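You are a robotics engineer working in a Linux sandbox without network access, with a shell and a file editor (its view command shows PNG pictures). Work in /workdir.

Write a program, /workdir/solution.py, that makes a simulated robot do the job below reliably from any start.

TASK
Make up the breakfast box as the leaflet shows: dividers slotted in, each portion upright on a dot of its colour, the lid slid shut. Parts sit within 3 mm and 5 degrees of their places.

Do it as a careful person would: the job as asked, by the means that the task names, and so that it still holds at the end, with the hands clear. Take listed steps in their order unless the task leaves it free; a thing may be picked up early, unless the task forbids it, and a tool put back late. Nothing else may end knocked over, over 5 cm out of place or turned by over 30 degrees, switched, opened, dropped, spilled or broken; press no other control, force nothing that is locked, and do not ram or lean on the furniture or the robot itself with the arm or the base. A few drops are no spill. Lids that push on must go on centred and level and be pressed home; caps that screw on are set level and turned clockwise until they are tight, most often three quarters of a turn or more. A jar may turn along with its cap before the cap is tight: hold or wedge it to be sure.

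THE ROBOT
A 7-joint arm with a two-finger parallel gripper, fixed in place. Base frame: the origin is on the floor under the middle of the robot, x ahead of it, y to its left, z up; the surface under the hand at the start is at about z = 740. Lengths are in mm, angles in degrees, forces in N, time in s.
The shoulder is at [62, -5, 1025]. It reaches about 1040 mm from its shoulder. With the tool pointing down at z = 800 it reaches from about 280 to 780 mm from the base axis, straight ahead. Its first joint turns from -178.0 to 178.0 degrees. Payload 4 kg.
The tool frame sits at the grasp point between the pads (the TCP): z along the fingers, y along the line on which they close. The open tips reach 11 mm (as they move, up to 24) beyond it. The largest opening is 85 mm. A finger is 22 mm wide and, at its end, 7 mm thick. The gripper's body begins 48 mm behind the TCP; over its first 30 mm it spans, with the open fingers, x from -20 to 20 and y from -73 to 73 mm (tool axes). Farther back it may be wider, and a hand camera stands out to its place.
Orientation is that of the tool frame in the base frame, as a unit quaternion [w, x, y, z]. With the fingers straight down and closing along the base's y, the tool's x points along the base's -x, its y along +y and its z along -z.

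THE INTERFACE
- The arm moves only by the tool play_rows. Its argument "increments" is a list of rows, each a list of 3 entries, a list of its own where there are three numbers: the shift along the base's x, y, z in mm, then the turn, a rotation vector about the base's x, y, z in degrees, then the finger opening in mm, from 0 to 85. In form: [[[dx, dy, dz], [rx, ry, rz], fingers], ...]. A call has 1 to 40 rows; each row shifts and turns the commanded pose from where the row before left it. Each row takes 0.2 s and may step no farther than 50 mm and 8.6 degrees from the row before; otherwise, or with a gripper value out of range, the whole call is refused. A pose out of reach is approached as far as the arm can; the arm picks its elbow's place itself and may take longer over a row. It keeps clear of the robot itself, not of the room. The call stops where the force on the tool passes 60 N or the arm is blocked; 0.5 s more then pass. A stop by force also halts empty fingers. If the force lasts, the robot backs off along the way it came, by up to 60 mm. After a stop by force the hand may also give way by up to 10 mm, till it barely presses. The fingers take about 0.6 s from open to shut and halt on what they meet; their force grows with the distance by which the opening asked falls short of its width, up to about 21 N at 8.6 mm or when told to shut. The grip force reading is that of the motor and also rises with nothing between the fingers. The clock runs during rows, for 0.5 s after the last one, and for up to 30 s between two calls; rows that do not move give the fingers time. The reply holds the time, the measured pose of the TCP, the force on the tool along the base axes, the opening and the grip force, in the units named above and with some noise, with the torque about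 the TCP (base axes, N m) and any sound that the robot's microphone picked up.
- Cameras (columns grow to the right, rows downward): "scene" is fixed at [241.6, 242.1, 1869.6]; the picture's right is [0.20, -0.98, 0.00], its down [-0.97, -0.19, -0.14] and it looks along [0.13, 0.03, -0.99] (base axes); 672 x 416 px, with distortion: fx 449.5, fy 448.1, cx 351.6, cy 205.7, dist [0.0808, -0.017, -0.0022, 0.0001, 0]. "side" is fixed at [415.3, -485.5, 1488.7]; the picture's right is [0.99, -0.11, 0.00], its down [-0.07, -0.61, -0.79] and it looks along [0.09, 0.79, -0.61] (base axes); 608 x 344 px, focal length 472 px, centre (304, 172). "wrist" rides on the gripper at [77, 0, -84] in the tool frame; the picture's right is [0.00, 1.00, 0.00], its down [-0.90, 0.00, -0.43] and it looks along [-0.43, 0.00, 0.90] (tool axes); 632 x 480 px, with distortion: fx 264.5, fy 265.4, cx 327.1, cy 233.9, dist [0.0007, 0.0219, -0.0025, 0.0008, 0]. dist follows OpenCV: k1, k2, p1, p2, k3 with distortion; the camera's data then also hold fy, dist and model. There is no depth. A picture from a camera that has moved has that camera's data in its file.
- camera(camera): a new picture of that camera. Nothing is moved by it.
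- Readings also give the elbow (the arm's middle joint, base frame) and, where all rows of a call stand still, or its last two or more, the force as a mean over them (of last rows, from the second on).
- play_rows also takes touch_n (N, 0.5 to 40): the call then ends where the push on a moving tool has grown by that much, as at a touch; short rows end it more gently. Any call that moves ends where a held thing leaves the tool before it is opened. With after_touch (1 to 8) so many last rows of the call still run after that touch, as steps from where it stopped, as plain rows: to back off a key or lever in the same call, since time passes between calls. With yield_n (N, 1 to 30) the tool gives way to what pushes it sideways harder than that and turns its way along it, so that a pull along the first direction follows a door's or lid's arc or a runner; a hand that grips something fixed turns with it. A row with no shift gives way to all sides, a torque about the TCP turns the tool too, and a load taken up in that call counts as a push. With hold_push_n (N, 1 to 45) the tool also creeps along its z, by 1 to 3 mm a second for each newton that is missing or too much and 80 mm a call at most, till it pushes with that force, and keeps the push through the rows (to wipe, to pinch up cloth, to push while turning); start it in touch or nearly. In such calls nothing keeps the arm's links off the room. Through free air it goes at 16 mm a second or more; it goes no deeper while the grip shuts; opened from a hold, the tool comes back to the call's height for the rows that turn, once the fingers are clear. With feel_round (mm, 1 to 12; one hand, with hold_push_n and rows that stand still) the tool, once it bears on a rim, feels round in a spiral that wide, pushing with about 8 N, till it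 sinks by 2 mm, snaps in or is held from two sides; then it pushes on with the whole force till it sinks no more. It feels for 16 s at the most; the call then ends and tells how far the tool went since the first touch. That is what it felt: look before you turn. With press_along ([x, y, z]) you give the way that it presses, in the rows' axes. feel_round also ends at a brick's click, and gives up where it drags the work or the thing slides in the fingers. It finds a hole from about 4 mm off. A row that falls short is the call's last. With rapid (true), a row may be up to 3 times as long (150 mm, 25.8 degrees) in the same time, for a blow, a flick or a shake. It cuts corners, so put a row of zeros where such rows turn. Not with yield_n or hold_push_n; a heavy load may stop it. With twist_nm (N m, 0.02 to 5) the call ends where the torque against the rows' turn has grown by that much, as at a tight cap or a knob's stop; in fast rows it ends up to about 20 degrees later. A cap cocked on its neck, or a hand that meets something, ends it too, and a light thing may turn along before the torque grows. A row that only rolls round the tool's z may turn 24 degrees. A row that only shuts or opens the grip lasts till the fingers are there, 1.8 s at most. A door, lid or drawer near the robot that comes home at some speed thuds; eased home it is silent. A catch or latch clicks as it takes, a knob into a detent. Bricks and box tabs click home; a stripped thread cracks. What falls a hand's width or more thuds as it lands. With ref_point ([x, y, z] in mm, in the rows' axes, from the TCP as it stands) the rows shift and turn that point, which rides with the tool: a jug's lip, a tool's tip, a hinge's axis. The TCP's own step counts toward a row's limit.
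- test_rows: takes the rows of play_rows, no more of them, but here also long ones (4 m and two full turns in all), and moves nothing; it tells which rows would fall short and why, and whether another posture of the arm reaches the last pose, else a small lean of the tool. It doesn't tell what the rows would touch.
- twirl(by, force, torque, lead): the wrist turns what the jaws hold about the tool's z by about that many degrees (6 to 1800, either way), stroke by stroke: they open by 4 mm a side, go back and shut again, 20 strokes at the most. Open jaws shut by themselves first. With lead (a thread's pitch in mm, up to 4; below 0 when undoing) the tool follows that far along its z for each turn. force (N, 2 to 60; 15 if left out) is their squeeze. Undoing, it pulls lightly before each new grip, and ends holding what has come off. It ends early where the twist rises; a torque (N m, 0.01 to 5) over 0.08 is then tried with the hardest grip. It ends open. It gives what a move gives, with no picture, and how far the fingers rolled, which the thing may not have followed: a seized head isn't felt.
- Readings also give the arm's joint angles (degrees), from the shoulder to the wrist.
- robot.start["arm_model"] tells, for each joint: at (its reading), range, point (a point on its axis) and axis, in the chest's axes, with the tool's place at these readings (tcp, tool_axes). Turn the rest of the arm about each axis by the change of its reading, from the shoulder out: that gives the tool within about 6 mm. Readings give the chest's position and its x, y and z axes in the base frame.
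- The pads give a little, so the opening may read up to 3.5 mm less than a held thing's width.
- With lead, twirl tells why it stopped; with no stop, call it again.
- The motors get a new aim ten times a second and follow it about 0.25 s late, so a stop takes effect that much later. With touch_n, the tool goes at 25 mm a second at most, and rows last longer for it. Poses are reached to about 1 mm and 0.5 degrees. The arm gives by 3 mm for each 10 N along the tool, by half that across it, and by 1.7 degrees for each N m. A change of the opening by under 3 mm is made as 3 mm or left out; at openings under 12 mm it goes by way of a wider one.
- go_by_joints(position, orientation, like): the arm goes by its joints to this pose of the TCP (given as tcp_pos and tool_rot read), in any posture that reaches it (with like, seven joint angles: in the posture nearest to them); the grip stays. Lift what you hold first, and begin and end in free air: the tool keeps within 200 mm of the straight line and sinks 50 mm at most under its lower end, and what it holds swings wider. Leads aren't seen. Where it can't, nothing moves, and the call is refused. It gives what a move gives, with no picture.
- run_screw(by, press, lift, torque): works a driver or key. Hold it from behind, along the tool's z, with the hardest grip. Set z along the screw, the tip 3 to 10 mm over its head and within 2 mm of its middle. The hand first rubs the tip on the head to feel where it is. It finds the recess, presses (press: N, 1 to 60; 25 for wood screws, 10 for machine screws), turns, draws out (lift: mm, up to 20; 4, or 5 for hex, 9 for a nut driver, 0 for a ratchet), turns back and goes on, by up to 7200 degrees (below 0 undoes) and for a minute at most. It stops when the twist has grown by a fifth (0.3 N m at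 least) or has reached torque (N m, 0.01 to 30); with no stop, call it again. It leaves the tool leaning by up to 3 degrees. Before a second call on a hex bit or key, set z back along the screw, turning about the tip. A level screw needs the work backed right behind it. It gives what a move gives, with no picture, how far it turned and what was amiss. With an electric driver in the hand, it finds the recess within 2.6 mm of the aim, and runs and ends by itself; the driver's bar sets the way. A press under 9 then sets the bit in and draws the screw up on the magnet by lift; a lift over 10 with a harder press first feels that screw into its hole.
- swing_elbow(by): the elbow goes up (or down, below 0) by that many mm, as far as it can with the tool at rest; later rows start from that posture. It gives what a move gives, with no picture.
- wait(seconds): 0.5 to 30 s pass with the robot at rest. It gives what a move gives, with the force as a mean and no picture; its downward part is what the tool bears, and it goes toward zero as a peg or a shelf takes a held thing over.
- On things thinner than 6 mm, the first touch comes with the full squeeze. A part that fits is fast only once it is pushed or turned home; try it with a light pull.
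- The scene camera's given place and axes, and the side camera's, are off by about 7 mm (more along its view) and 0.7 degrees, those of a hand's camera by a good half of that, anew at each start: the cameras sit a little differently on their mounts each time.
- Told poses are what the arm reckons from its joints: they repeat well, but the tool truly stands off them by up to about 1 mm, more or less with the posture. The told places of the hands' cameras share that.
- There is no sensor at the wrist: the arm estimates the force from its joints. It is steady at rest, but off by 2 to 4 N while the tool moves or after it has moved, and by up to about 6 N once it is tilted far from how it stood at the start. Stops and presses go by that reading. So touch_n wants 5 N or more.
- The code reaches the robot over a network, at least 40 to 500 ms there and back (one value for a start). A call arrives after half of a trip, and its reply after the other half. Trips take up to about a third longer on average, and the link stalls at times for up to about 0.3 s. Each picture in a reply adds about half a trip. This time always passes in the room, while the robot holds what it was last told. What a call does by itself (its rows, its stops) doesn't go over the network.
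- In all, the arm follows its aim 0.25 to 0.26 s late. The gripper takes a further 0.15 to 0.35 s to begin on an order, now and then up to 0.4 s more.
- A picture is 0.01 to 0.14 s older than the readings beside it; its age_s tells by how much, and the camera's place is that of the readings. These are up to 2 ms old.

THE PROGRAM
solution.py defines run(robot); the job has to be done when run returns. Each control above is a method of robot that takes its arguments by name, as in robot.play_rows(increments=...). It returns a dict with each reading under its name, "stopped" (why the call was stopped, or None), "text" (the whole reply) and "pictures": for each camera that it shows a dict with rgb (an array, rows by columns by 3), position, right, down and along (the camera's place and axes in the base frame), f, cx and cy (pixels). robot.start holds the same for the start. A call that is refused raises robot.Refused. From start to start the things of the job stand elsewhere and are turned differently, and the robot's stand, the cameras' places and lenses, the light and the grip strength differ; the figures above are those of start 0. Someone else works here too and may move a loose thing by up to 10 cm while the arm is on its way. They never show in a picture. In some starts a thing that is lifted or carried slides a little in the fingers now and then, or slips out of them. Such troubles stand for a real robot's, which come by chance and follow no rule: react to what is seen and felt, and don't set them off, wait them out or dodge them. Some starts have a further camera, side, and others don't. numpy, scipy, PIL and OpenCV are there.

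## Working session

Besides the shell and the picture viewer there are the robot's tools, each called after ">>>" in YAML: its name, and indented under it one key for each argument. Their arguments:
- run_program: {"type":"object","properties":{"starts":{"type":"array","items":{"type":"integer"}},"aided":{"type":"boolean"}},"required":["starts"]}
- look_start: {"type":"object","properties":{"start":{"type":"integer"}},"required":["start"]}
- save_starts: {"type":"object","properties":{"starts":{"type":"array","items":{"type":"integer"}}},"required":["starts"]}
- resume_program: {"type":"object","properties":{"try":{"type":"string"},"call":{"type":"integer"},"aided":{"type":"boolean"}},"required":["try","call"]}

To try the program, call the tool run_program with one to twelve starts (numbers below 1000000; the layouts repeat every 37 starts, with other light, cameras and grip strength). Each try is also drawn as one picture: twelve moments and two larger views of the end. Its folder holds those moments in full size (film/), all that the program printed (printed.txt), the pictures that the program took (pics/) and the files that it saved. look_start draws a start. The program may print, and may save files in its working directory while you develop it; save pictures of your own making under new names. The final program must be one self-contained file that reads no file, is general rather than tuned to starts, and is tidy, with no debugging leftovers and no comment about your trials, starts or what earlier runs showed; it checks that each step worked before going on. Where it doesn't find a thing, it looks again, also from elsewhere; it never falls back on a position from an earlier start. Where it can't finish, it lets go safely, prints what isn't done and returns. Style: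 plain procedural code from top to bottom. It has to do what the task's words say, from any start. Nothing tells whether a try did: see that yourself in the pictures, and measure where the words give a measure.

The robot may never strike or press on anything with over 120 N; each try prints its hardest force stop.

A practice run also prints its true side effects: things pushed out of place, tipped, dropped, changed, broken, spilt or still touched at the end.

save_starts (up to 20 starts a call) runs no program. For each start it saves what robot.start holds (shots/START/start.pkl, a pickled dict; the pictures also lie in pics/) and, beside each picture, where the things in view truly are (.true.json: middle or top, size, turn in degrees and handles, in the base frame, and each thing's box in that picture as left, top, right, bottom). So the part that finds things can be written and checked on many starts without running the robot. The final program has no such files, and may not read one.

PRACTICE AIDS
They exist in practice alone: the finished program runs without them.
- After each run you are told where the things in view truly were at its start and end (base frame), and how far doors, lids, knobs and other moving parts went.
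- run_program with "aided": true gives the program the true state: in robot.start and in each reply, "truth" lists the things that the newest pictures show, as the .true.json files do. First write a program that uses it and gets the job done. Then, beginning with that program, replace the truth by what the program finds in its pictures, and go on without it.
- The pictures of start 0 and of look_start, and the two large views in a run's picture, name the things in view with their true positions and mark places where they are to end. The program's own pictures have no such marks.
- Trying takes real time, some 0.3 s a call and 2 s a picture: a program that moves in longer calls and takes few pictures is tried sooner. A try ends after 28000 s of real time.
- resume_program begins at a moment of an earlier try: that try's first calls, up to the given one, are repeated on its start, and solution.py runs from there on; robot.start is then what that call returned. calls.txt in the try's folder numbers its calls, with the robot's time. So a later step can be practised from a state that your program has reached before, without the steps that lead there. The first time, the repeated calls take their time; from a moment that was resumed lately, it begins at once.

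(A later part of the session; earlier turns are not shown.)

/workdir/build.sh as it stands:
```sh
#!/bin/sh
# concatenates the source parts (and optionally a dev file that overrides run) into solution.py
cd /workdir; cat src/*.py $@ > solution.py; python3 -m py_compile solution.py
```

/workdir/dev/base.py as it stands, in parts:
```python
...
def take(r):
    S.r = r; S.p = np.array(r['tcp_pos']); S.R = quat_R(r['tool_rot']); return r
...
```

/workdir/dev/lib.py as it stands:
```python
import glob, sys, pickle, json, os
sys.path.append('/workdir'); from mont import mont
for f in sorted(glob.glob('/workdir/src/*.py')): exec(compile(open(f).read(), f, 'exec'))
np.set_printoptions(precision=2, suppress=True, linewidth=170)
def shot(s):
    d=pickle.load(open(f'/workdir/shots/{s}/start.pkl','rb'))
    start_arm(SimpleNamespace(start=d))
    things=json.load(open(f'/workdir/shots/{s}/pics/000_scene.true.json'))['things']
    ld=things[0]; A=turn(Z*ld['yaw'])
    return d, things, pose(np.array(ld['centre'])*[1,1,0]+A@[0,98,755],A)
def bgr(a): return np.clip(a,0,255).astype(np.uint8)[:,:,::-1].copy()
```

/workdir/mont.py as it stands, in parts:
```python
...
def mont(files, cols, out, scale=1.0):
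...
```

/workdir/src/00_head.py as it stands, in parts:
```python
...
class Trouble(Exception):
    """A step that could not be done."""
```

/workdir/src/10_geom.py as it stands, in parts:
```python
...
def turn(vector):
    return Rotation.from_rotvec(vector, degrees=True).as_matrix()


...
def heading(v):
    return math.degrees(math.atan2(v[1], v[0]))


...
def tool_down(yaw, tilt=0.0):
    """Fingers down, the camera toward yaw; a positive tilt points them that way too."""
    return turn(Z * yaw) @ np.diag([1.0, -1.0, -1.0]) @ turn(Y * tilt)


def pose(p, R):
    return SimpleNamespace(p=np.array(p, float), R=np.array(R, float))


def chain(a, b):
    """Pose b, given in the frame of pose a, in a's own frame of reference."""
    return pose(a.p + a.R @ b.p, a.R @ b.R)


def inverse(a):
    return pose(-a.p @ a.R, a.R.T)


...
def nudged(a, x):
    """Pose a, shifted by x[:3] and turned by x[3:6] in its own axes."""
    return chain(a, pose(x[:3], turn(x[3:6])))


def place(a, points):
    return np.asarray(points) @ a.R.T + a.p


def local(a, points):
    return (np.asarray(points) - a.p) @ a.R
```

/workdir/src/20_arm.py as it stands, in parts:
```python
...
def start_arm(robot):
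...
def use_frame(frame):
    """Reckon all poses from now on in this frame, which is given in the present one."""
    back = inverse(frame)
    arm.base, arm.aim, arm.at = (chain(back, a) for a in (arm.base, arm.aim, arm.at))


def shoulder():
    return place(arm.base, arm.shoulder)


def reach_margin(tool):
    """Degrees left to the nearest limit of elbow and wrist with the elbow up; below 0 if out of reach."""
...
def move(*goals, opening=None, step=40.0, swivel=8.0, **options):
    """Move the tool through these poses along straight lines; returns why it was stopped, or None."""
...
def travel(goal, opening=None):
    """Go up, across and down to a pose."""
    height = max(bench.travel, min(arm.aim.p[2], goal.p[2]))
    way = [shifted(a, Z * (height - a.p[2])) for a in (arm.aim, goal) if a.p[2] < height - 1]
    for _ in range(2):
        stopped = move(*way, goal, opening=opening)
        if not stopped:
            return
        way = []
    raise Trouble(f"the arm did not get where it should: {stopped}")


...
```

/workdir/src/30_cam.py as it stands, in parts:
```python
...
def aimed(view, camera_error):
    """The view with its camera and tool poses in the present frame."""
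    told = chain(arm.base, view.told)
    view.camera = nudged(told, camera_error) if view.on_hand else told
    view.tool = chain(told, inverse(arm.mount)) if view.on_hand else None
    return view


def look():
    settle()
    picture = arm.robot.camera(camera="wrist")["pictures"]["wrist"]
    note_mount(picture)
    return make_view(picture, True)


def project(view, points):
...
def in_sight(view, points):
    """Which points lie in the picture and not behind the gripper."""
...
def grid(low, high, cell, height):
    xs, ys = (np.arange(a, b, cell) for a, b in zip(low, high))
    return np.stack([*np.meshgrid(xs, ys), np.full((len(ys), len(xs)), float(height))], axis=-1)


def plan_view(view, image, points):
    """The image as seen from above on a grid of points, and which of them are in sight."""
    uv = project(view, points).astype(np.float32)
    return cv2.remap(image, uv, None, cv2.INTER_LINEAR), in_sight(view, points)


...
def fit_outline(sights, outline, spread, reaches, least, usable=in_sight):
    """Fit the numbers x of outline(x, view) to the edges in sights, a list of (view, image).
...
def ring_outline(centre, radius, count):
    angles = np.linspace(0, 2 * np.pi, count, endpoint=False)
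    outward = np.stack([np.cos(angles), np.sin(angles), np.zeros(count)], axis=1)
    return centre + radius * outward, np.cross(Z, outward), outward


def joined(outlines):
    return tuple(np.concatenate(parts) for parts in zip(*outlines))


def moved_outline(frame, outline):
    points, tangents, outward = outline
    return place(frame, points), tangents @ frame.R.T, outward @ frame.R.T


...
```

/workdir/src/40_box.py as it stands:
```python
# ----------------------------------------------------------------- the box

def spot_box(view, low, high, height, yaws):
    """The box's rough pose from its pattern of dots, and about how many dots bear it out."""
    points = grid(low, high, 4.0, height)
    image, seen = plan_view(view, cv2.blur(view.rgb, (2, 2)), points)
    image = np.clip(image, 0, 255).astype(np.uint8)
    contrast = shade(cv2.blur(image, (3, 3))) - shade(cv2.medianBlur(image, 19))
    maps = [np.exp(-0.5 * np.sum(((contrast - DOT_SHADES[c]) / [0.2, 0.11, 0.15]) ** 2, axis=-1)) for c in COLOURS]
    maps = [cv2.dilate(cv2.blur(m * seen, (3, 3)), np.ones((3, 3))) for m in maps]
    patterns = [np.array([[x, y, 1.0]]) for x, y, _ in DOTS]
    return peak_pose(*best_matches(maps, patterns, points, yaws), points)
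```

```bash
cd /workdir; cat >> src/30_cam.py <<'E'
def viewpoint(target, distance, yaw, tilt):
    """The tool pose from which the hand camera sees the target a little above its picture's middle."""
    R = tool_down(yaw, tilt)
    gaze = arm.mount.R @ turn(X * 12.0) @ Z
    return pose(target - R @ (distance * gaze + arm.mount.p), R)


def look_at(target, distance, yaw=90.0, tilt=15.0):
    """Look at a target from the view nearest to the one asked for that the arm can take."""
    turns = itertools.product(range(-180, 180, 10), range(-20, 55, 5))
    for more, lean in sorted(turns, key=lambda t: abs(t[0]) + 2 * abs(t[1] - tilt)):
        tool = viewpoint(np.asarray(target, float), distance, yaw + more, lean)
        if tool.p[2] > 105 and tool.p[1] < 70 and tool.p[0] < 540 and reach_margin(tool) > 2:
            travel(tool)
            return look()
    raise Trouble("there is no place to look from")


E
cat >> src/40_box.py <<'E'
def outward_yaw(point):
    return heading(point - shoulder())


def floor_in_sight(view, points):
    """Which points in the box are seen over its walls."""
    eye, inside = local(bench.box, view.camera.p), local(bench.box, points)
    at_rim = inside + (eye - inside) * ((RIM - inside[:, 2]) / (eye[2] - inside[:, 2]))[:, None]
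    return in_sight(view, points) & np.all(np.abs(at_rim[:, :2]) < INNER - 4, axis=1)


def find_box(robot):
    """Find the box roughly, and set up the bench frame on it."""
    pictures, home = robot.start["pictures"], arm.at
    for swing in (0.0, 45.0, -45.0, 90.0, -90.0, 0.0):
        if swing:
            spot = turn(Z * swing) @ home.p
            move(pose(spot, tool_down(heading(spot), 20.0)), step=20.0)
            pictures = {name: robot.camera(camera=name)["pictures"][name] for name in pictures}
        found, score = max((spot_box(make_view(picture, name == "wrist"), (-500, -1000), (1100, 1000),
                                     FLOOR_IN_BASE, range(0, 360, 3)) for name, picture in pictures.items()),
                           key=lambda match: match[1])
        if score > 4.5:
            use_frame(found)
            bench.box = pose(np.zeros(3), np.eye(3))
            return
    raise Trouble("the box was not found")


def calibrate():
    """Measure the box and the hand camera's error together, from views all round the dots."""
    dots = joined([ring_outline(dot, DOT_RADIUS, 24) for dot in DOTS])
    ahead = outward_yaw(np.zeros(3))
    views = [look_at(bench.box.p, 330.0, ahead, 20.0)]
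    bench.box, score = spot_box(views[0], (-300, -220), (300, 220), 0.0, np.arange(-30, 30.1, 1.5))
    for along, distance, yaw, tilt in ((-60, 260, 110, 15), (0, 240, 50, 0), (0, 220, 0, 20),
                                       (0, 240, -50, 25), (60, 260, -110, 5)):
        views.append(look_at(place(bench.box, X * along), distance, ahead + yaw, tilt))

    def outline(x, view):
        seen_from = chain(view.camera, inverse(nudged(view.camera, x[4:])))
        return moved_outline(chain(seen_from, nudged(bench.box, [*x[:3], 0, 0, x[3]])), dots)

    for reaches in ((10, 7, 4), (3, 2, 2)):
        x, share, _ = fit_outline([(v, v.rgb) for v in views], outline,
                                  [8, 8, 0.5, 2, 3, 3, 3, 0.5, 0.5, 0.5], reaches, 3.0, floor_in_sight)
        bench.box = nudged(bench.box, [*x[:3], 0, 0, x[3]])
        arm.camera_error = arm.camera_error + x[4:]
        views = [aimed(view, arm.camera_error) for view in views]
    if share < 0.6:
        raise Trouble("the box's dots were not seen well")
    use_frame(bench.box)
    bench.box = pose(np.zeros(3), np.eye(3))


E
sed -i 's/height = max(bench.travel, min/height = max(TRAVEL, min/' src/20_arm.py
cat > dev/rec.py <<'E'
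import pickle, time
np.set_printoptions(precision=2, suppress=True, linewidth=200)
LOG=[]
_make_view=make_view
TRUTH=[None]
class Spy:
    def __init__(s,r): s.r=r; s.start=r.start; s.Refused=r.Refused; TRUTH[0]=r.start.get('truth')
    def __getattr__(s,k):
        def f(**a):
            o=getattr(s.r,k)(**a)
            if o.get('truth'): TRUTH[0]=o['truth']
            if o.get('stopped'): print('   STOP',k,o['stopped'][:150])
            return o
        return f
LABEL=['']
def make_view(picture,on_hand):
    v=_make_view(picture,on_hand)
    import sys
    fr=sys._getframe(1); names=[]
    while fr and len(names)<5: names.append(fr.f_code.co_name); fr=fr.f_back
    LOG.append(dict(label=LABEL[0],callers=names,rgb=v.rgb.astype(np.uint8),told=v.told,on_hand=on_hand,width=v.width,focal=v.focal,centre=v.centre,dist=v.dist,truth=TRUTH[0],box=getattr(bench,'box',None),base=arm.base,time=arm.reading['time']))
    return v
def dump():
    for l in LOG: l['rgb']=cv2.imencode('.png',l['rgb'])[1].tobytes()
    pickle.dump(dict(views=LOG,arm={k:v for k,v in vars(arm).items() if k not in('robot','reading')},bench=vars(bench)),open('views.pkl','wb'))
def true_pose(t):
    return chain(arm.base,pose(t['centre'],turn(Z*t['yaw'])))
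E
cat > dev/d1.py <<'E'
def run(robot):
    robot=Spy(robot)
    try:
        start_arm(robot)
        T=robot.start['truth']
        find_box(robot)
        LABEL[0]='cal'; calibrate()
        print('cam',arm.camera_error,'base z',arm.base.p[2],'long',true_pose(T[0]).p,heading(true_pose(T[0]).R[:,0]))
        LABEL[0]='short'; look_at((-290,-72,20),260,90,20); look_at((-290,-72,20),200,180,10)
        LABEL[0]='long'; look_at((0,-140,20),300,90,15); look_at((0,-98,20),200,0,0)
        LABEL[0]='survey'
        look_at((300,-120,15),340,90,25); look_at((420,-150,15),340,60,30); look_at((440,0,15),340,60,30); look_at((320,0,15),340,90,30)
        make_view(robot.camera(camera='scene')['pictures']['scene'],False)
        LABEL[0]='close'
        for t in T:
            if t['tilt']>5:
                p=true_pose(t).p
                look_at(p,220,90,25); look_at(p,230,0,35); look_at(p,230,150,30)
    finally:
        dump()
E
./build.sh dev/rec.py dev/d1.py; python3 -c "
import pickle;d=pickle.load(open('shots/0/start.pkl','rb'));print(d['arm_model']);print(d.keys())"
```

```text
{'at': [16.45, 28.04, 42.4, 77.97, -18.8, 81.08, -154.5], 'range': [[-175.0, 175.0], [-126.0, 126.0], [-175.0, 175.0], [2.0, 145.0], [-175.0, 175.0], [-117.0, 117.0], [-175.0, 175.0]], 'point': [[60.0, 0.0, -128.4], [61.5, -5.2, 0.0], [158.2, 16.7, 185.7], [255.3, 50.3, 369.4], [443.5, -32.6, 334.9], [538.1, -77.4, 318.5], [538.2, -76.9, 151.0]], 'axis': [[0.0, 0.0, 1.0], [-0.2831, 0.9591, 0.0], [-0.4508, -0.1331, -0.8826], [0.3618, 0.8767, -0.317], [-0.892, 0.4244, 0.1555], [0.4298, 0.9029, 0.0015], [-0.0002, -0.0015, 1.0]], 'slides': [False, False, False, False, False, False, False], 'tcp': [538.2, -76.7, 9.0], 'tool_axes': [[-1.0, -0.0008, -0.0002], [-0.0008, 1.0, 0.0015], [0.0002, 0.0015, -1.0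]]}
dict_keys(['stopped', 'text', 'time', 'tcp_pos', 'tool_rot', 'force', 'wrist_torque', 'gripper_width', 'grasp_force', 'joint angles', 'elbow', 'chest position', 'chest axes', 'pictures', 'arm_model'])
```

>>> run_program:
  starts: [17,31,6]
  aided: true

```text
start 17: the program crashed; ended at 85 s after 51 calls; force stops 0; side effects: letter door is still touched; picture: runs/009_start17/film.png
truly, at the start (base frame, mm): long divider middle [434.0, 60.0, 770.0], turned -90.0 degrees; short divider middle [460.0, 413.0, 770.0], turned 0.0 degrees; short divider middle [460.0, 371.0, 770.0], turned 0.0 degrees; short divider middle [460.0, 329.0, 770.0], turned 0.0 degrees; short divider middle [460.0, 287.0, 770.0], turned 0.0 degrees; strawberry jam jar middle [374.0, -193.0, 772.0], turned -96.0 degrees; marmalade jar middle [379.0, -299.0, 772.0], turned -126.0 degrees; plum jam jar middle [550.0, -445.0, 759.0], turned -4.0 degrees; nut spread jar middle [312.0, -277.0, 772.0], turned -125.0 degrees; biscuit roll middle [565.0, -175.0, 772.0], turned -90.0 degrees; green tea tin middle [445.0, -455.0, 762.0], turned 179.0 degrees; ground coffee tin middle [292.0, -210.0, 771.0], turned 69.0 degrees; creamer tub middle [366.0, -433.0, 758.0], turned -173.0 degrees; creamer tub middle [476.0, -258.0, 769.0], turned -140.0 degrees; sugar drum middle [404.0, -420.0, 759.0], turned -2.0 degrees; sliding lid middle [340.0, 60.0, 760.0], turned -90.0 degrees
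truly, at the end (base frame, mm): long divider middle [434.0, 60.0, 770.0], turned -90.0 degrees; short divider middle [460.0, 413.0, 770.0], turned 0.0 degrees; short divider middle [460.0, 371.0, 770.0], turned 0.0 degrees; short divider middle [460.0, 329.0, 770.0], turned 0.0 degrees; short divider middle [460.0, 287.0, 770.0], turned 0.0 degrees; strawberry jam jar middle [374.0, -193.0, 772.0], turned -96.0 degrees; marmalade jar middle [379.0, -299.0, 772.0], turned -126.0 degrees; plum jam jar middle [550.0, -445.0, 759.0], turned -4.0 degrees; nut spread jar middle [312.0, -277.0, 772.0], turned -125.0 degrees; biscuit roll middle [565.0, -175.0, 772.0], turned -90.0 degrees; green tea tin middle [445.0, -455.0, 762.0], turned 179.0 degrees; ground coffee tin middle [292.0, -210.0, 771.0], turned 69.0 degrees; creamer tub middle [366.0, -433.0, 758.0], turned -173.0 degrees; creamer tub middle [476.0, -258.0, 769.0], turned -140.0 degrees; sugar drum middle [404.0, -420.0, 759.0], turned -2.0 degrees; sliding lid middle [340.0, 60.0, 760.0], turned -90.0 degrees
cam [ 0.2  -0.48 -4.64 -0.02 -0.11  0.12] base z -755.6488899349528 long [  0.48 -98.91  14.35] 0.05553416499090778
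   STOP play_rows stopped in row 22: the arm was blocked (forearm on something outside); the commanded pose is now the measured one
   STOP play_rows stopped in row 1: the arm was blocked (forearm on something outside); the commanded pose is now the measured one
Traceback (most recent call last):
  File "solution.py", line 564, in run
    look_at(p,220,90,25); look_at(p,230,0,35); look_at(p,230,150,30)
                                               ~~~~~~~^^^^^^^^^^^^^^
  File "solution.py", line 446, in look_at
    travel(tool)
    ~~~~~~^^^^^^
  File "solution.py", line 221, in travel
    raise Trouble(f"the arm did not get where it should: {stopped}")
<run_path>.Trouble: the arm did not get where it should: stopped in row 1: the arm was blocked (forearm on something outside); the commanded pose is now the measured one

start 31: the program crashed; ended at 28 s after 18 calls; force stops 0; side effects: none; picture: runs/009_start31/film.png
truly, at the start (base frame, mm): long divider middle [371.0, 314.0, 770.0], turned -45.0 degrees; short divider middle [139.0, 582.0, 770.0], turned 45.0 degrees; short divider middle [169.0, 552.0, 770.0], turned 45.0 degrees; short divider middle [199.0, 523.0, 770.0], turned 45.0 degrees; short divider middle [229.0, 493.0, 770.0], turned 45.0 degrees; strawberry jam jar middle [710.0, 31.0, 772.0], turned 65.0 degrees; marmalade jar middle [848.0, 85.0, 759.0], turned 47.0 degrees; plum jam jar middle [586.0, 114.0, 772.0], turned -159.0 degrees; nut spread jar middle [552.0, -10.0, 772.0], turned -117.0 degrees; biscuit roll middle [690.0, -32.0, 767.0], turned -133.0 degrees; green tea tin middle [790.0, 34.0, 758.0], turned -136.0 degrees; ground coffee tin middle [588.0, -59.0, 771.0], turned 134.0 degrees; creamer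 tub middle [631.0, 52.0, 769.0], turned -22.0 degrees; creamer tub middle [595.0, 196.0, 769.0], turned 35.0 degrees; sugar drum middle [519.0, 130.0, 769.0], turned -45.0 degrees; sliding lid middle [304.0, 247.0, 760.0], turned -45.0 degrees
truly, at the end (base frame, mm): long divider middle [371.0, 314.0, 770.0], turned -45.0 degrees; short divider middle [139.0, 582.0, 770.0], turned 45.0 degrees; short divider middle [169.0, 552.0, 770.0], turned 45.0 degrees; short divider middle [199.0, 523.0, 770.0], turned 45.0 degrees; short divider middle [229.0, 493.0, 770.0], turned 45.0 degrees; strawberry jam jar middle [710.0, 31.0, 772.0], turned 65.0 degrees; marmalade jar middle [848.0, 85.0, 759.0], turned 47.0 degrees; plum jam jar middle [586.0, 114.0, 772.0], turned -159.0 degrees; nut spread jar middle [552.0, -10.0, 772.0], turned -117.0 degrees; biscuit roll middle [690.0, -32.0, 767.0], turned -133.0 degrees; green tea tin middle [790.0, 34.0, 758.0], turned -136.0 degrees; ground coffee tin middle [588.0, -59.0, 771.0], turned 134.0 degrees; creamer tub middle [631.0, 52.0, 769.0], turned -22.0 degrees; creamer tub middle [595.0, 196.0, 769.0], turned 35.0 degrees; sugar drum middle [519.0, 130.0, 769.0], turned -45.0 degrees; sliding lid middle [304.0, 247.0, 760.0], turned -45.0 degrees
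Traceback (most recent call last):
  File "solution.py", line 553, in run
    LABEL[0]='cal'; calibrate()
                    ~~~~~~~~~^^
  File "solution.py", line 515, in calibrate
    raise Trouble("the box's dots were not seen well")
<run_path>.Trouble: the box's dots were not seen well

start 6: the program crashed; ended at 85 s after 51 calls; force stops 0; side effects: letter door is still touched; letter flap is still touched; picture: runs/009_start6/film.png
truly, at the start (base frame, mm): long divider middle [441.0, 455.0, 770.0], turned -45.0 degrees; short divider middle [210.0, 723.0, 770.0], turned 45.0 degrees; short divider middle [240.0, 694.0, 770.0], turned 45.0 degrees; short divider middle [270.0, 664.0, 770.0], turned 45.0 degrees; short divider middle [299.0, 634.0, 770.0], turned 45.0 degrees; strawberry jam jar middle [645.0, 216.0, 772.0], turned -45.0 degrees; marmalade jar middle [689.0, 73.0, 772.0], turned 11.0 degrees; plum jam jar middle [786.0, 106.0, 759.0], turned -131.0 degrees; nut spread jar middle [564.0, 184.0, 772.0], turned -169.0 degrees; biscuit roll middle [706.0, 183.0, 772.0], turned -37.0 degrees; green tea tin middle [875.0, 198.0, 762.0], turned -42.0 degrees; ground coffee tin middle [762.0, 237.0, 771.0], turned -16.0 degrees; creamer tub middle [635.0, 120.0, 769.0], turned -122.0 degrees; creamer tub middle [682.0, 328.0, 769.0], turned -54.0 degrees; sugar drum middle [597.0, 254.0, 769.0], turned -24.0 degrees; sliding lid middle [375.0, 389.0, 760.0], turned -45.0 degrees
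truly, at the end (base frame, mm): long divider middle [441.0, 455.0, 770.0], turned -45.0 degrees; short divider middle [210.0, 723.0, 770.0], turned 45.0 degrees; short divider middle [240.0, 694.0, 770.0], turned 45.0 degrees; short divider middle [270.0, 664.0, 770.0], turned 45.0 degrees; short divider middle [299.0, 634.0, 770.0], turned 45.0 degrees; strawberry jam jar middle [645.0, 216.0, 772.0], turned -45.0 degrees; marmalade jar middle [689.0, 73.0, 772.0], turned 11.0 degrees; plum jam jar middle [786.0, 106.0, 759.0], turned -131.0 degrees; nut spread jar middle [564.0, 184.0, 772.0], turned -169.0 degrees; biscuit roll middle [706.0, 183.0, 772.0], turned -37.0 degrees; green tea tin middle [875.0, 198.0, 762.0], turned -42.0 degrees; ground coffee tin middle [762.0, 237.0, 771.0], turned -16.0 degrees; creamer tub middle [635.0, 120.0, 769.0], turned -122.0 degrees; creamer tub middle [682.0, 328.0, 769.0], turned -54.0 degrees; sugar drum middle [597.0, 254.0, 769.0], turned -24.0 degrees; sliding lid middle [375.0, 389.0, 760.0], turned -45.0 degrees
cam [ 2.96 -0.43 -2.19  0.24 -0.06 -0.57] base z -755.5970759726364 long [ -1.33 -99.24  14.4 ] -0.18459251775711663
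   STOP play_rows stopped in row 22: the arm was blocked (forearm on something outside); the commanded pose is now the measured one
   STOP play_rows stopped in row 2: the arm was blocked (forearm on something outside); the commanded pose is now the measured one
Traceback (most recent call last):
  File "solution.py", line 564, in run
    look_at(p,220,90,25); look_at(p,230,0,35); look_at(p,230,150,30)
                                               ~~~~~~~^^^^^^^^^^^^^^
  File "solution.py", line 446, in look_at
    travel(tool)
    ~~~~~~^^^^^^
  File "solution.py", line 221, in travel
    raise Trouble(f"the arm did not get where it should: {stopped}")
<run_path>.Trouble: the arm did not get where it should: stopped in row 2: the arm was blocked (forearm on something outside); the commanded pose is now the measured one
```

View /workdir/runs/009_start17/film.png

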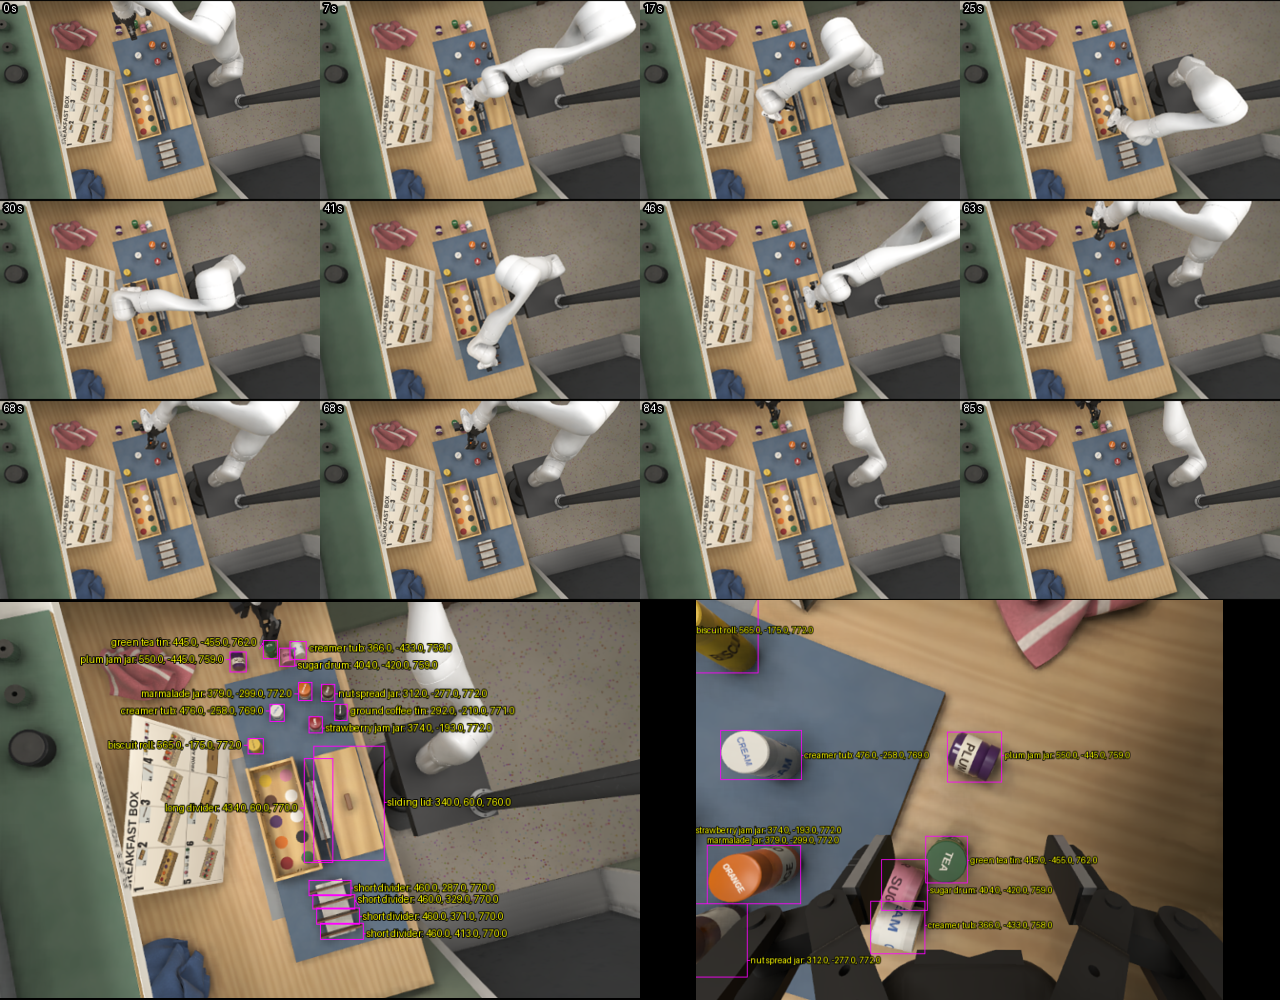

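```bash
cd /workdir; cat >> dev/lib.py <<'E'
def load(run):
    """views of a recorded run, in its final bench frame; each with .label .callers .truth .box"""
    d=pickle.load(open(glob.glob(f'/workdir/runs/{run}*/views.pkl')[0],'rb'))
    vars(arm).update(d['arm']); vars(bench).update(d['bench'])
    out=[]
    for l in d['views']:
        v=SimpleNamespace(**l); v.rgb=cv2.imdecode(np.frombuffer(l['rgb'],np.uint8),1).astype(np.float32)
        out.append(aimed(v,arm.camera_error))
    return out
def true_pose(t): return chain(arm.base,pose(t['centre'],turn(Z*t['yaw'])))
def draw(im,view,pts,col=(0,255,0),sc=1):
    for u,w in project(view,pts).reshape(-1,2):
        if abs(u)<2000 and abs(w)<2000: cv2.circle(im,(int(((u+.5)*sc-.5)*16),int(((w+.5)*sc-.5)*16)),10,col,-1,cv2.LINE_AA,4)
    return im
E
cd dev; cat > t5.py <<'E'
from lib import *
V=load('009_start31')
dots = joined([ring_outline(dot, DOT_RADIUS, 24) for dot in DOTS])
mont([draw(bgr(v.rgb),v,place(bench.box,dots[0])) for v in V[3:]],3,'../v/a.png',0.8)
print(arm.camera_error,bench.box)
E
python3 t5.py
```

```text
[ 4.19 -3.3   7.53 -0.41 -0.59  0.45] namespace(p=array([19.  , 10.23,  0.21]), R=array([[ 1.  ,  0.01,  0.  ],
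       [-0.01,  1.  ,  0.  ],
       [ 0.  ,  0.  ,  1.  ]]))
```

View /workdir/v/a.png

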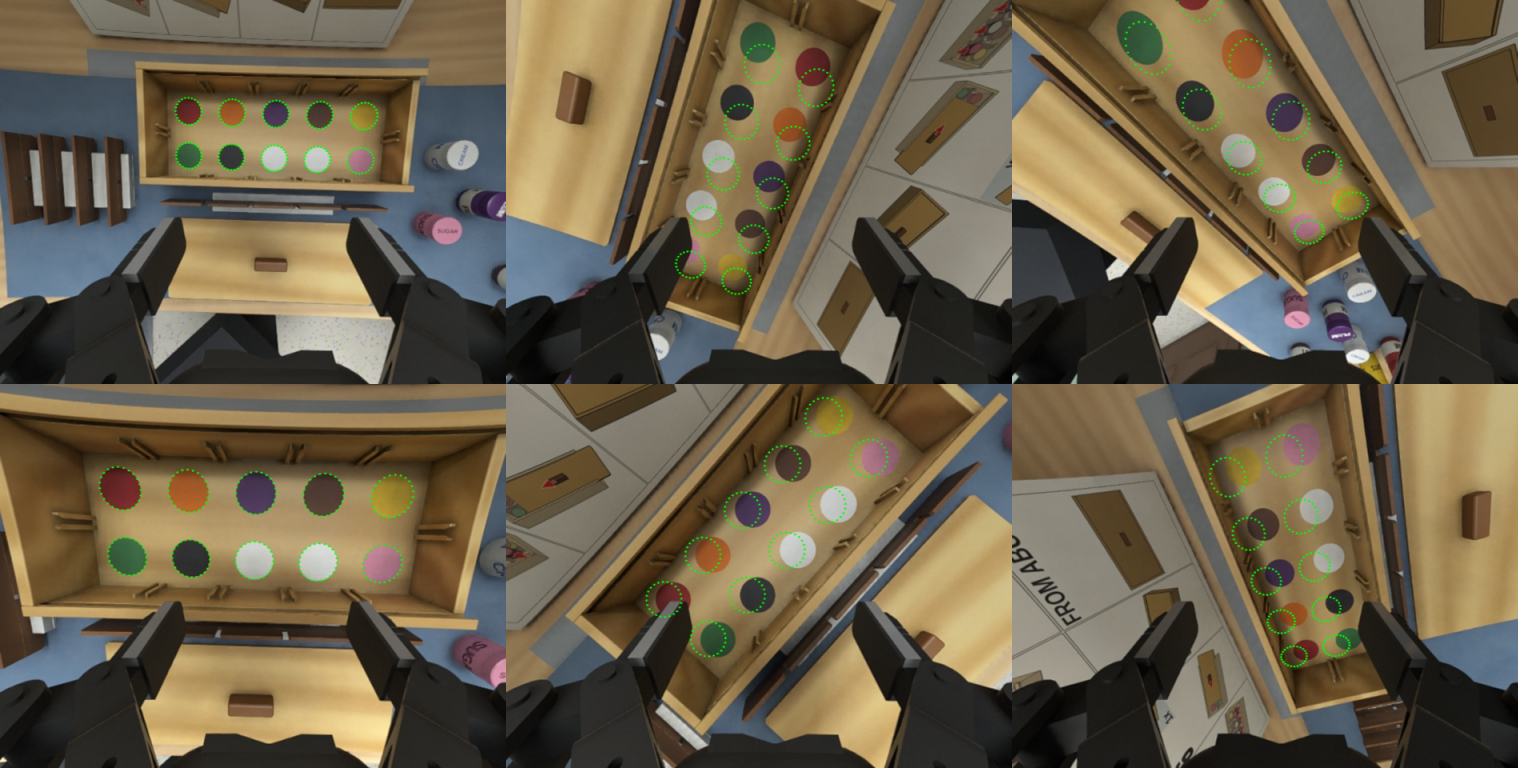

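```bash
cd /workdir; python3 - <<'E'
s=open('src/40_box.py').read()
a=s.index('def calibrate')
s=s[:a]+'''def fit_camera(views):
    """Measure the box and the hand camera's error together; returns the share of the dots' rims that fit."""
    dots = joined([ring_outline(dot, DOT_RADIUS, 24) for dot in DOTS])
    spread = np.array([10, 10, 0.5, 2, 4, 4, 4, 0.5, 0.5, 0.5])

    def as_seen(x, view):
        error = chain(view.camera, inverse(nudged(view.camera, x[4:])))
        return chain(error, nudged(bench.box, [*x[:3], 0, 0, x[3]]))

    def accept(x):
        bench.box = nudged(bench.box, [*x[:3], 0, 0, x[3]])
        arm.camera_error = arm.camera_error + x[4:]
        for view in views:
            aimed(view, arm.camera_error)

    yaws = heading(bench.box.R[:, 0]) + np.arange(-4, 4.1)
    spots = [(view, *spot_box(view, bench.box.p[:2] - (230, 140), bench.box.p[:2] + (230, 140), 0.0, yaws))
             for view in views]

    def misses(x):
        gaps = [(project(view, place(as_seen(x, view), DOTS)) - project(view, place(spot, DOTS))).ravel() / 8
                for view, spot, score in spots if score > 4]
        return np.concatenate([*gaps, x / spread])

    accept(least_squares(misses, np.zeros(10), x_scale=spread, loss="soft_l1").x)
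    for reaches in ((10, 7, 4), (3, 2, 2)):
        x, share, _ = fit_outline([(view, view.rgb) for view in views],
                                  lambda x, view: moved_outline(as_seen(x, view), dots),
                                  spread, reaches, 3.0, floor_in_sight)
        accept(x)
    return share


def calibrate():
    """Look at the dots from all round, and put the bench frame on the box as measured."""
    ahead = outward_yaw(np.zeros(3))
    for _ in range(3):
        views = [look_at(bench.box.p, 330.0, ahead, 20.0)]
        bench.box, _ = spot_box(views[0], (-320, -240), (320, 240), 0.0, np.arange(-30, 30.1, 1.5))
        for along, distance, yaw, tilt in ((-60, 260, 110, 15), (0, 240, 50, 0), (0, 220, 0, 20),
                                           (0, 240, -50, 25), (60, 260, -110, 5)):
            views.append(look_at(place(bench.box, X * along), distance, ahead + yaw, tilt))
        if fit_camera(views) > 0.7:
            use_frame(bench.box)
            bench.box = pose(np.zeros(3), np.eye(3))
            return
    raise Trouble("the box's dots were not seen well")


'''
open('src/40_box.py','w').write(s)
E
cd dev; cat > t5.py <<'E'
from lib import *
for r in ('009_start31','009_start17','009_start6'):
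    V=load(r); V=[v for v in V if v.label=='cal']
    arm.camera_error=np.zeros(6); V=[aimed(v,arm.camera_error) for v in V]
    bench.box,_=spot_box(V[0], (-320, -240), (320, 240), 0.0, np.arange(-30, 30.1, 1.5))
    print(fit_camera(V),arm.camera_error,bench.box.p,local(bench.box,true_pose(V[0].truth[0]).p),V[0].truth[0]['name'])
    dots = joined([ring_outline(dot, DOT_RADIUS, 24) for dot in DOTS])
    for v in V:
        x,sh,n=fit_outline([(v,v.rgb)],lambda x,view:moved_outline(nudged(bench.box,[*x[:3],0,0,x[3]]),dots),[5,5,5,2],(3,2),3.,floor_in_sight); print('   ',x,round(sh,2),n)
V=load('009_start17')
mont([bgr(v.rgb) for v in V if v.label in('short','long','survey','close')],3,'../v/a.png',0.8)
E
python3 t5.py
```

```text
0.9921259842519685 [-1.54  8.65  9.08 -0.32 -0.38 -0.01] [14.3  -1.65  0.65] [  0.53 -99.47  14.35] long divider
    [-0.07  0.22  0.02  0.02] 1.0 240
    [ 0.03 -0.04  0.05 -0.02] 0.97 222
    [ 0.14  0.1  -0.02  0.01] 1.0 222
    [-0.16 -0.04  0.08 -0.01] 1.0 240
    [ 0.07 -0.13 -0.16  0.  ] 0.99 227
    [0.08 0.   0.08 0.02] 1.0 233
0.9899569583931134 [ 0.19 -0.47 -4.68 -0.02 -0.11  0.12] [-0.   -0.    0.04] [  0.48 -98.91  14.31] long divider
    [-0.07  0.03 -0.09  0.01] 1.0 240
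    [ 0.04 -0.02 -0.24  0.02] 0.97 211
    [-0.01 -0.02 -0.03 -0.02] 0.99 221
    [0.07 0.01 0.06 0.01] 1.0 240
    [-0.06 -0.    0.14  0.01] 0.98 228
    [-0.06 -0.01 -0.11 -0.03] 1.0 240
0.9957325746799431 [ 2.95 -0.43 -2.22  0.24 -0.06 -0.57] [-0.   -0.    0.02] [ -1.33 -99.24  14.38] long divider
    [-0.09 -0.16 -0.06  0.02] 1.0 239
    [-0.02  0.1  -0.06  0.06] 1.0 227
    [-0.28 -0.04 -0.2  -0.  ] 1.0 220
    [ 0.27 -0.23 -0.09 -0.02] 1.0 239
    [ 0.16  0.17  0.06 -0.02] 0.99 237
    [-0.13  0.16 -0.01 -0.02] 1.0 240
```

View /workdir/v/a.png

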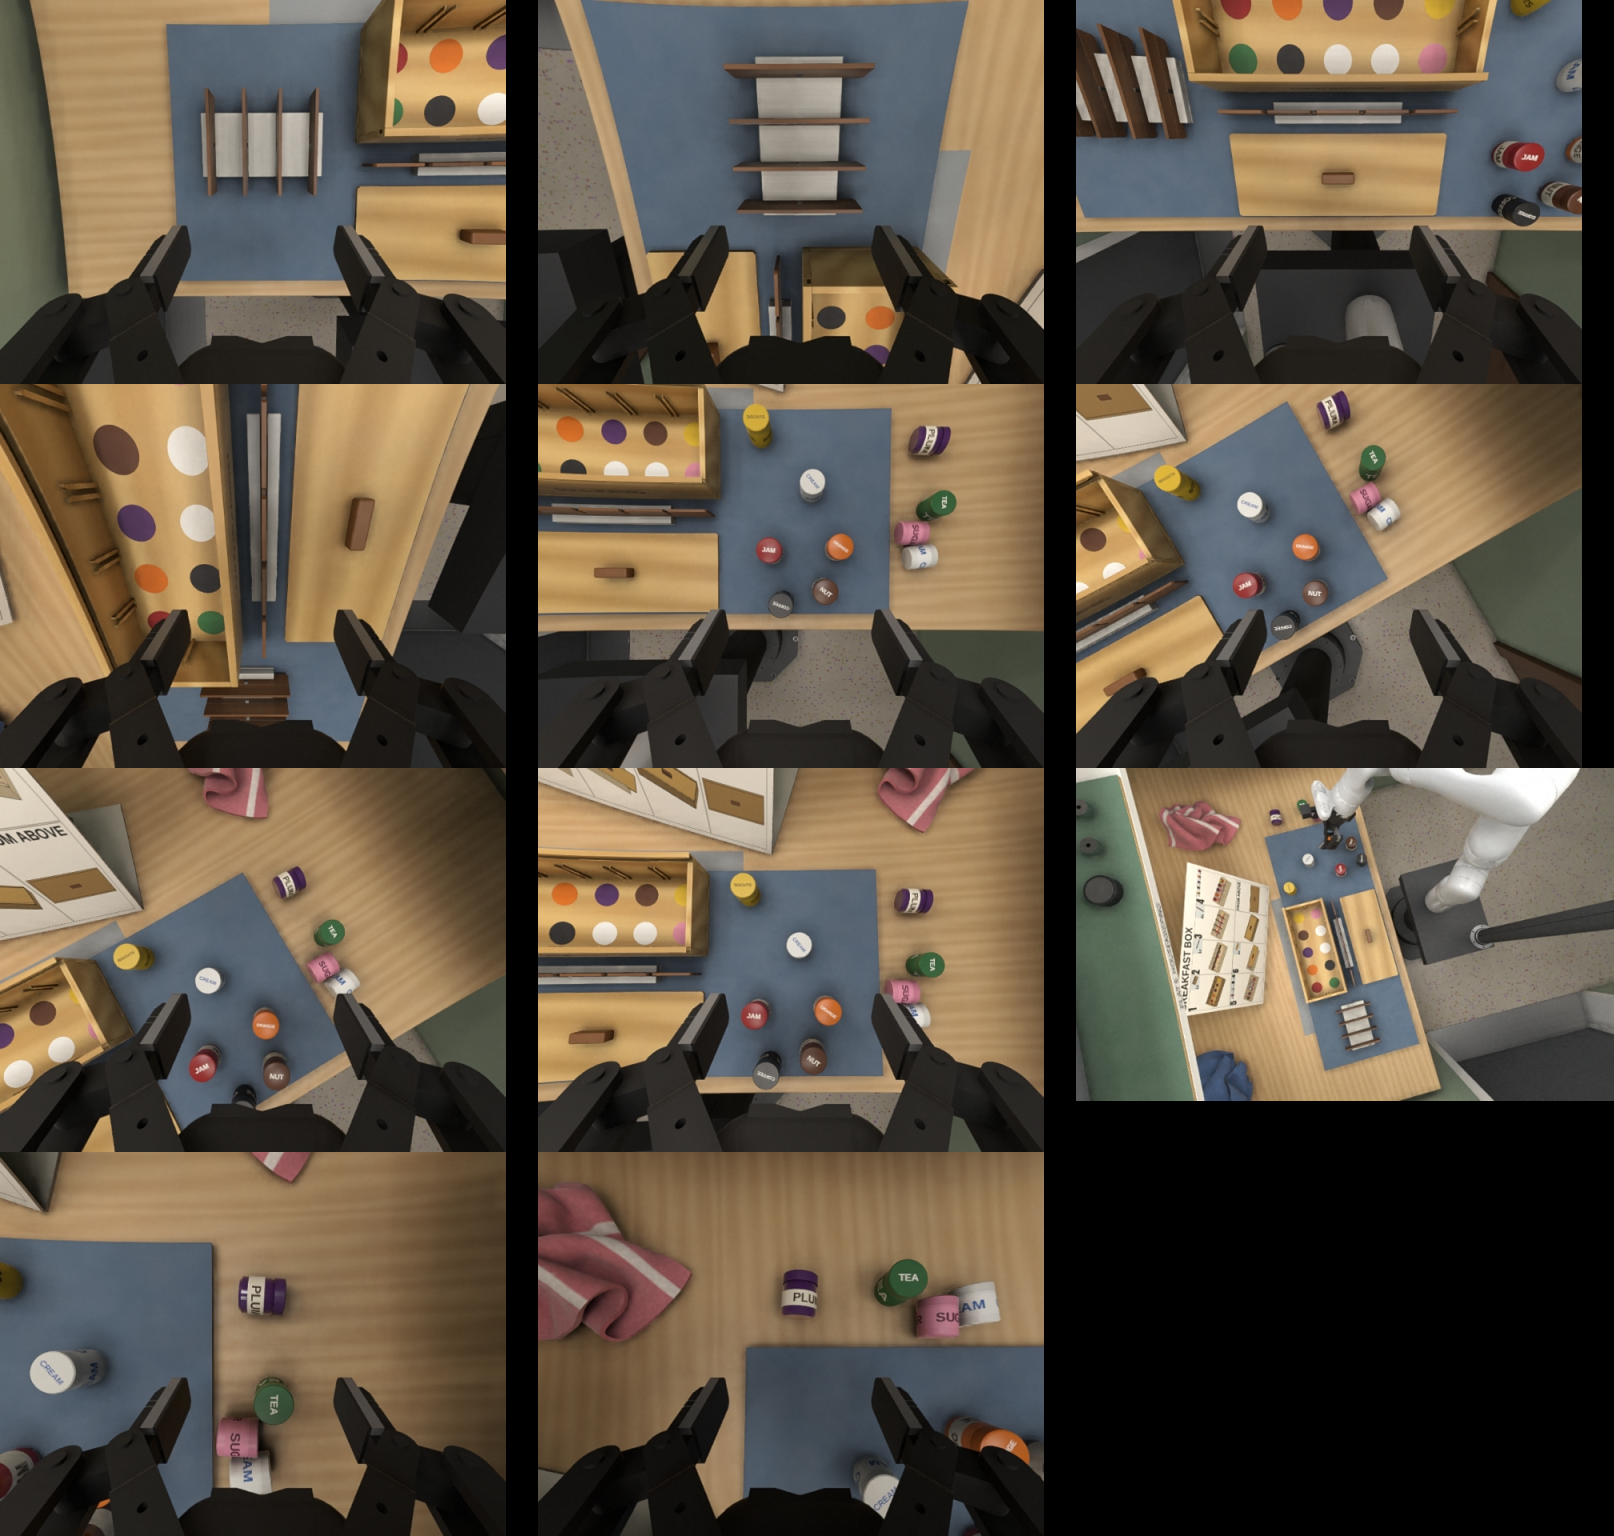

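```bash
cd /workdir/dev; cat > t1.py <<'E'
from lib import *
ims=[]
for s in range(36):
    d,things,B=shot(s); use_frame(B)
    v=make_view(d['pictures']['scene'],False)
    G=grid((-520,-330),(700,330),3.2,-10)
    im,ok=plan_view(v,v.rgb,G); im=bgr(im[::-1])
    y=int((330-100)/3.2); im[y,::3]=(0,0,255); x=int((620+520)/3.2); im[::3,x]=(0,0,255)
    cv2.putText(im,str(s),(3,14),0,.5,(0,255,255),1); ims.append(im)
mont(ims,5,'../v/a.png')
E
python3 t1.py
```

```text
(no output)
```

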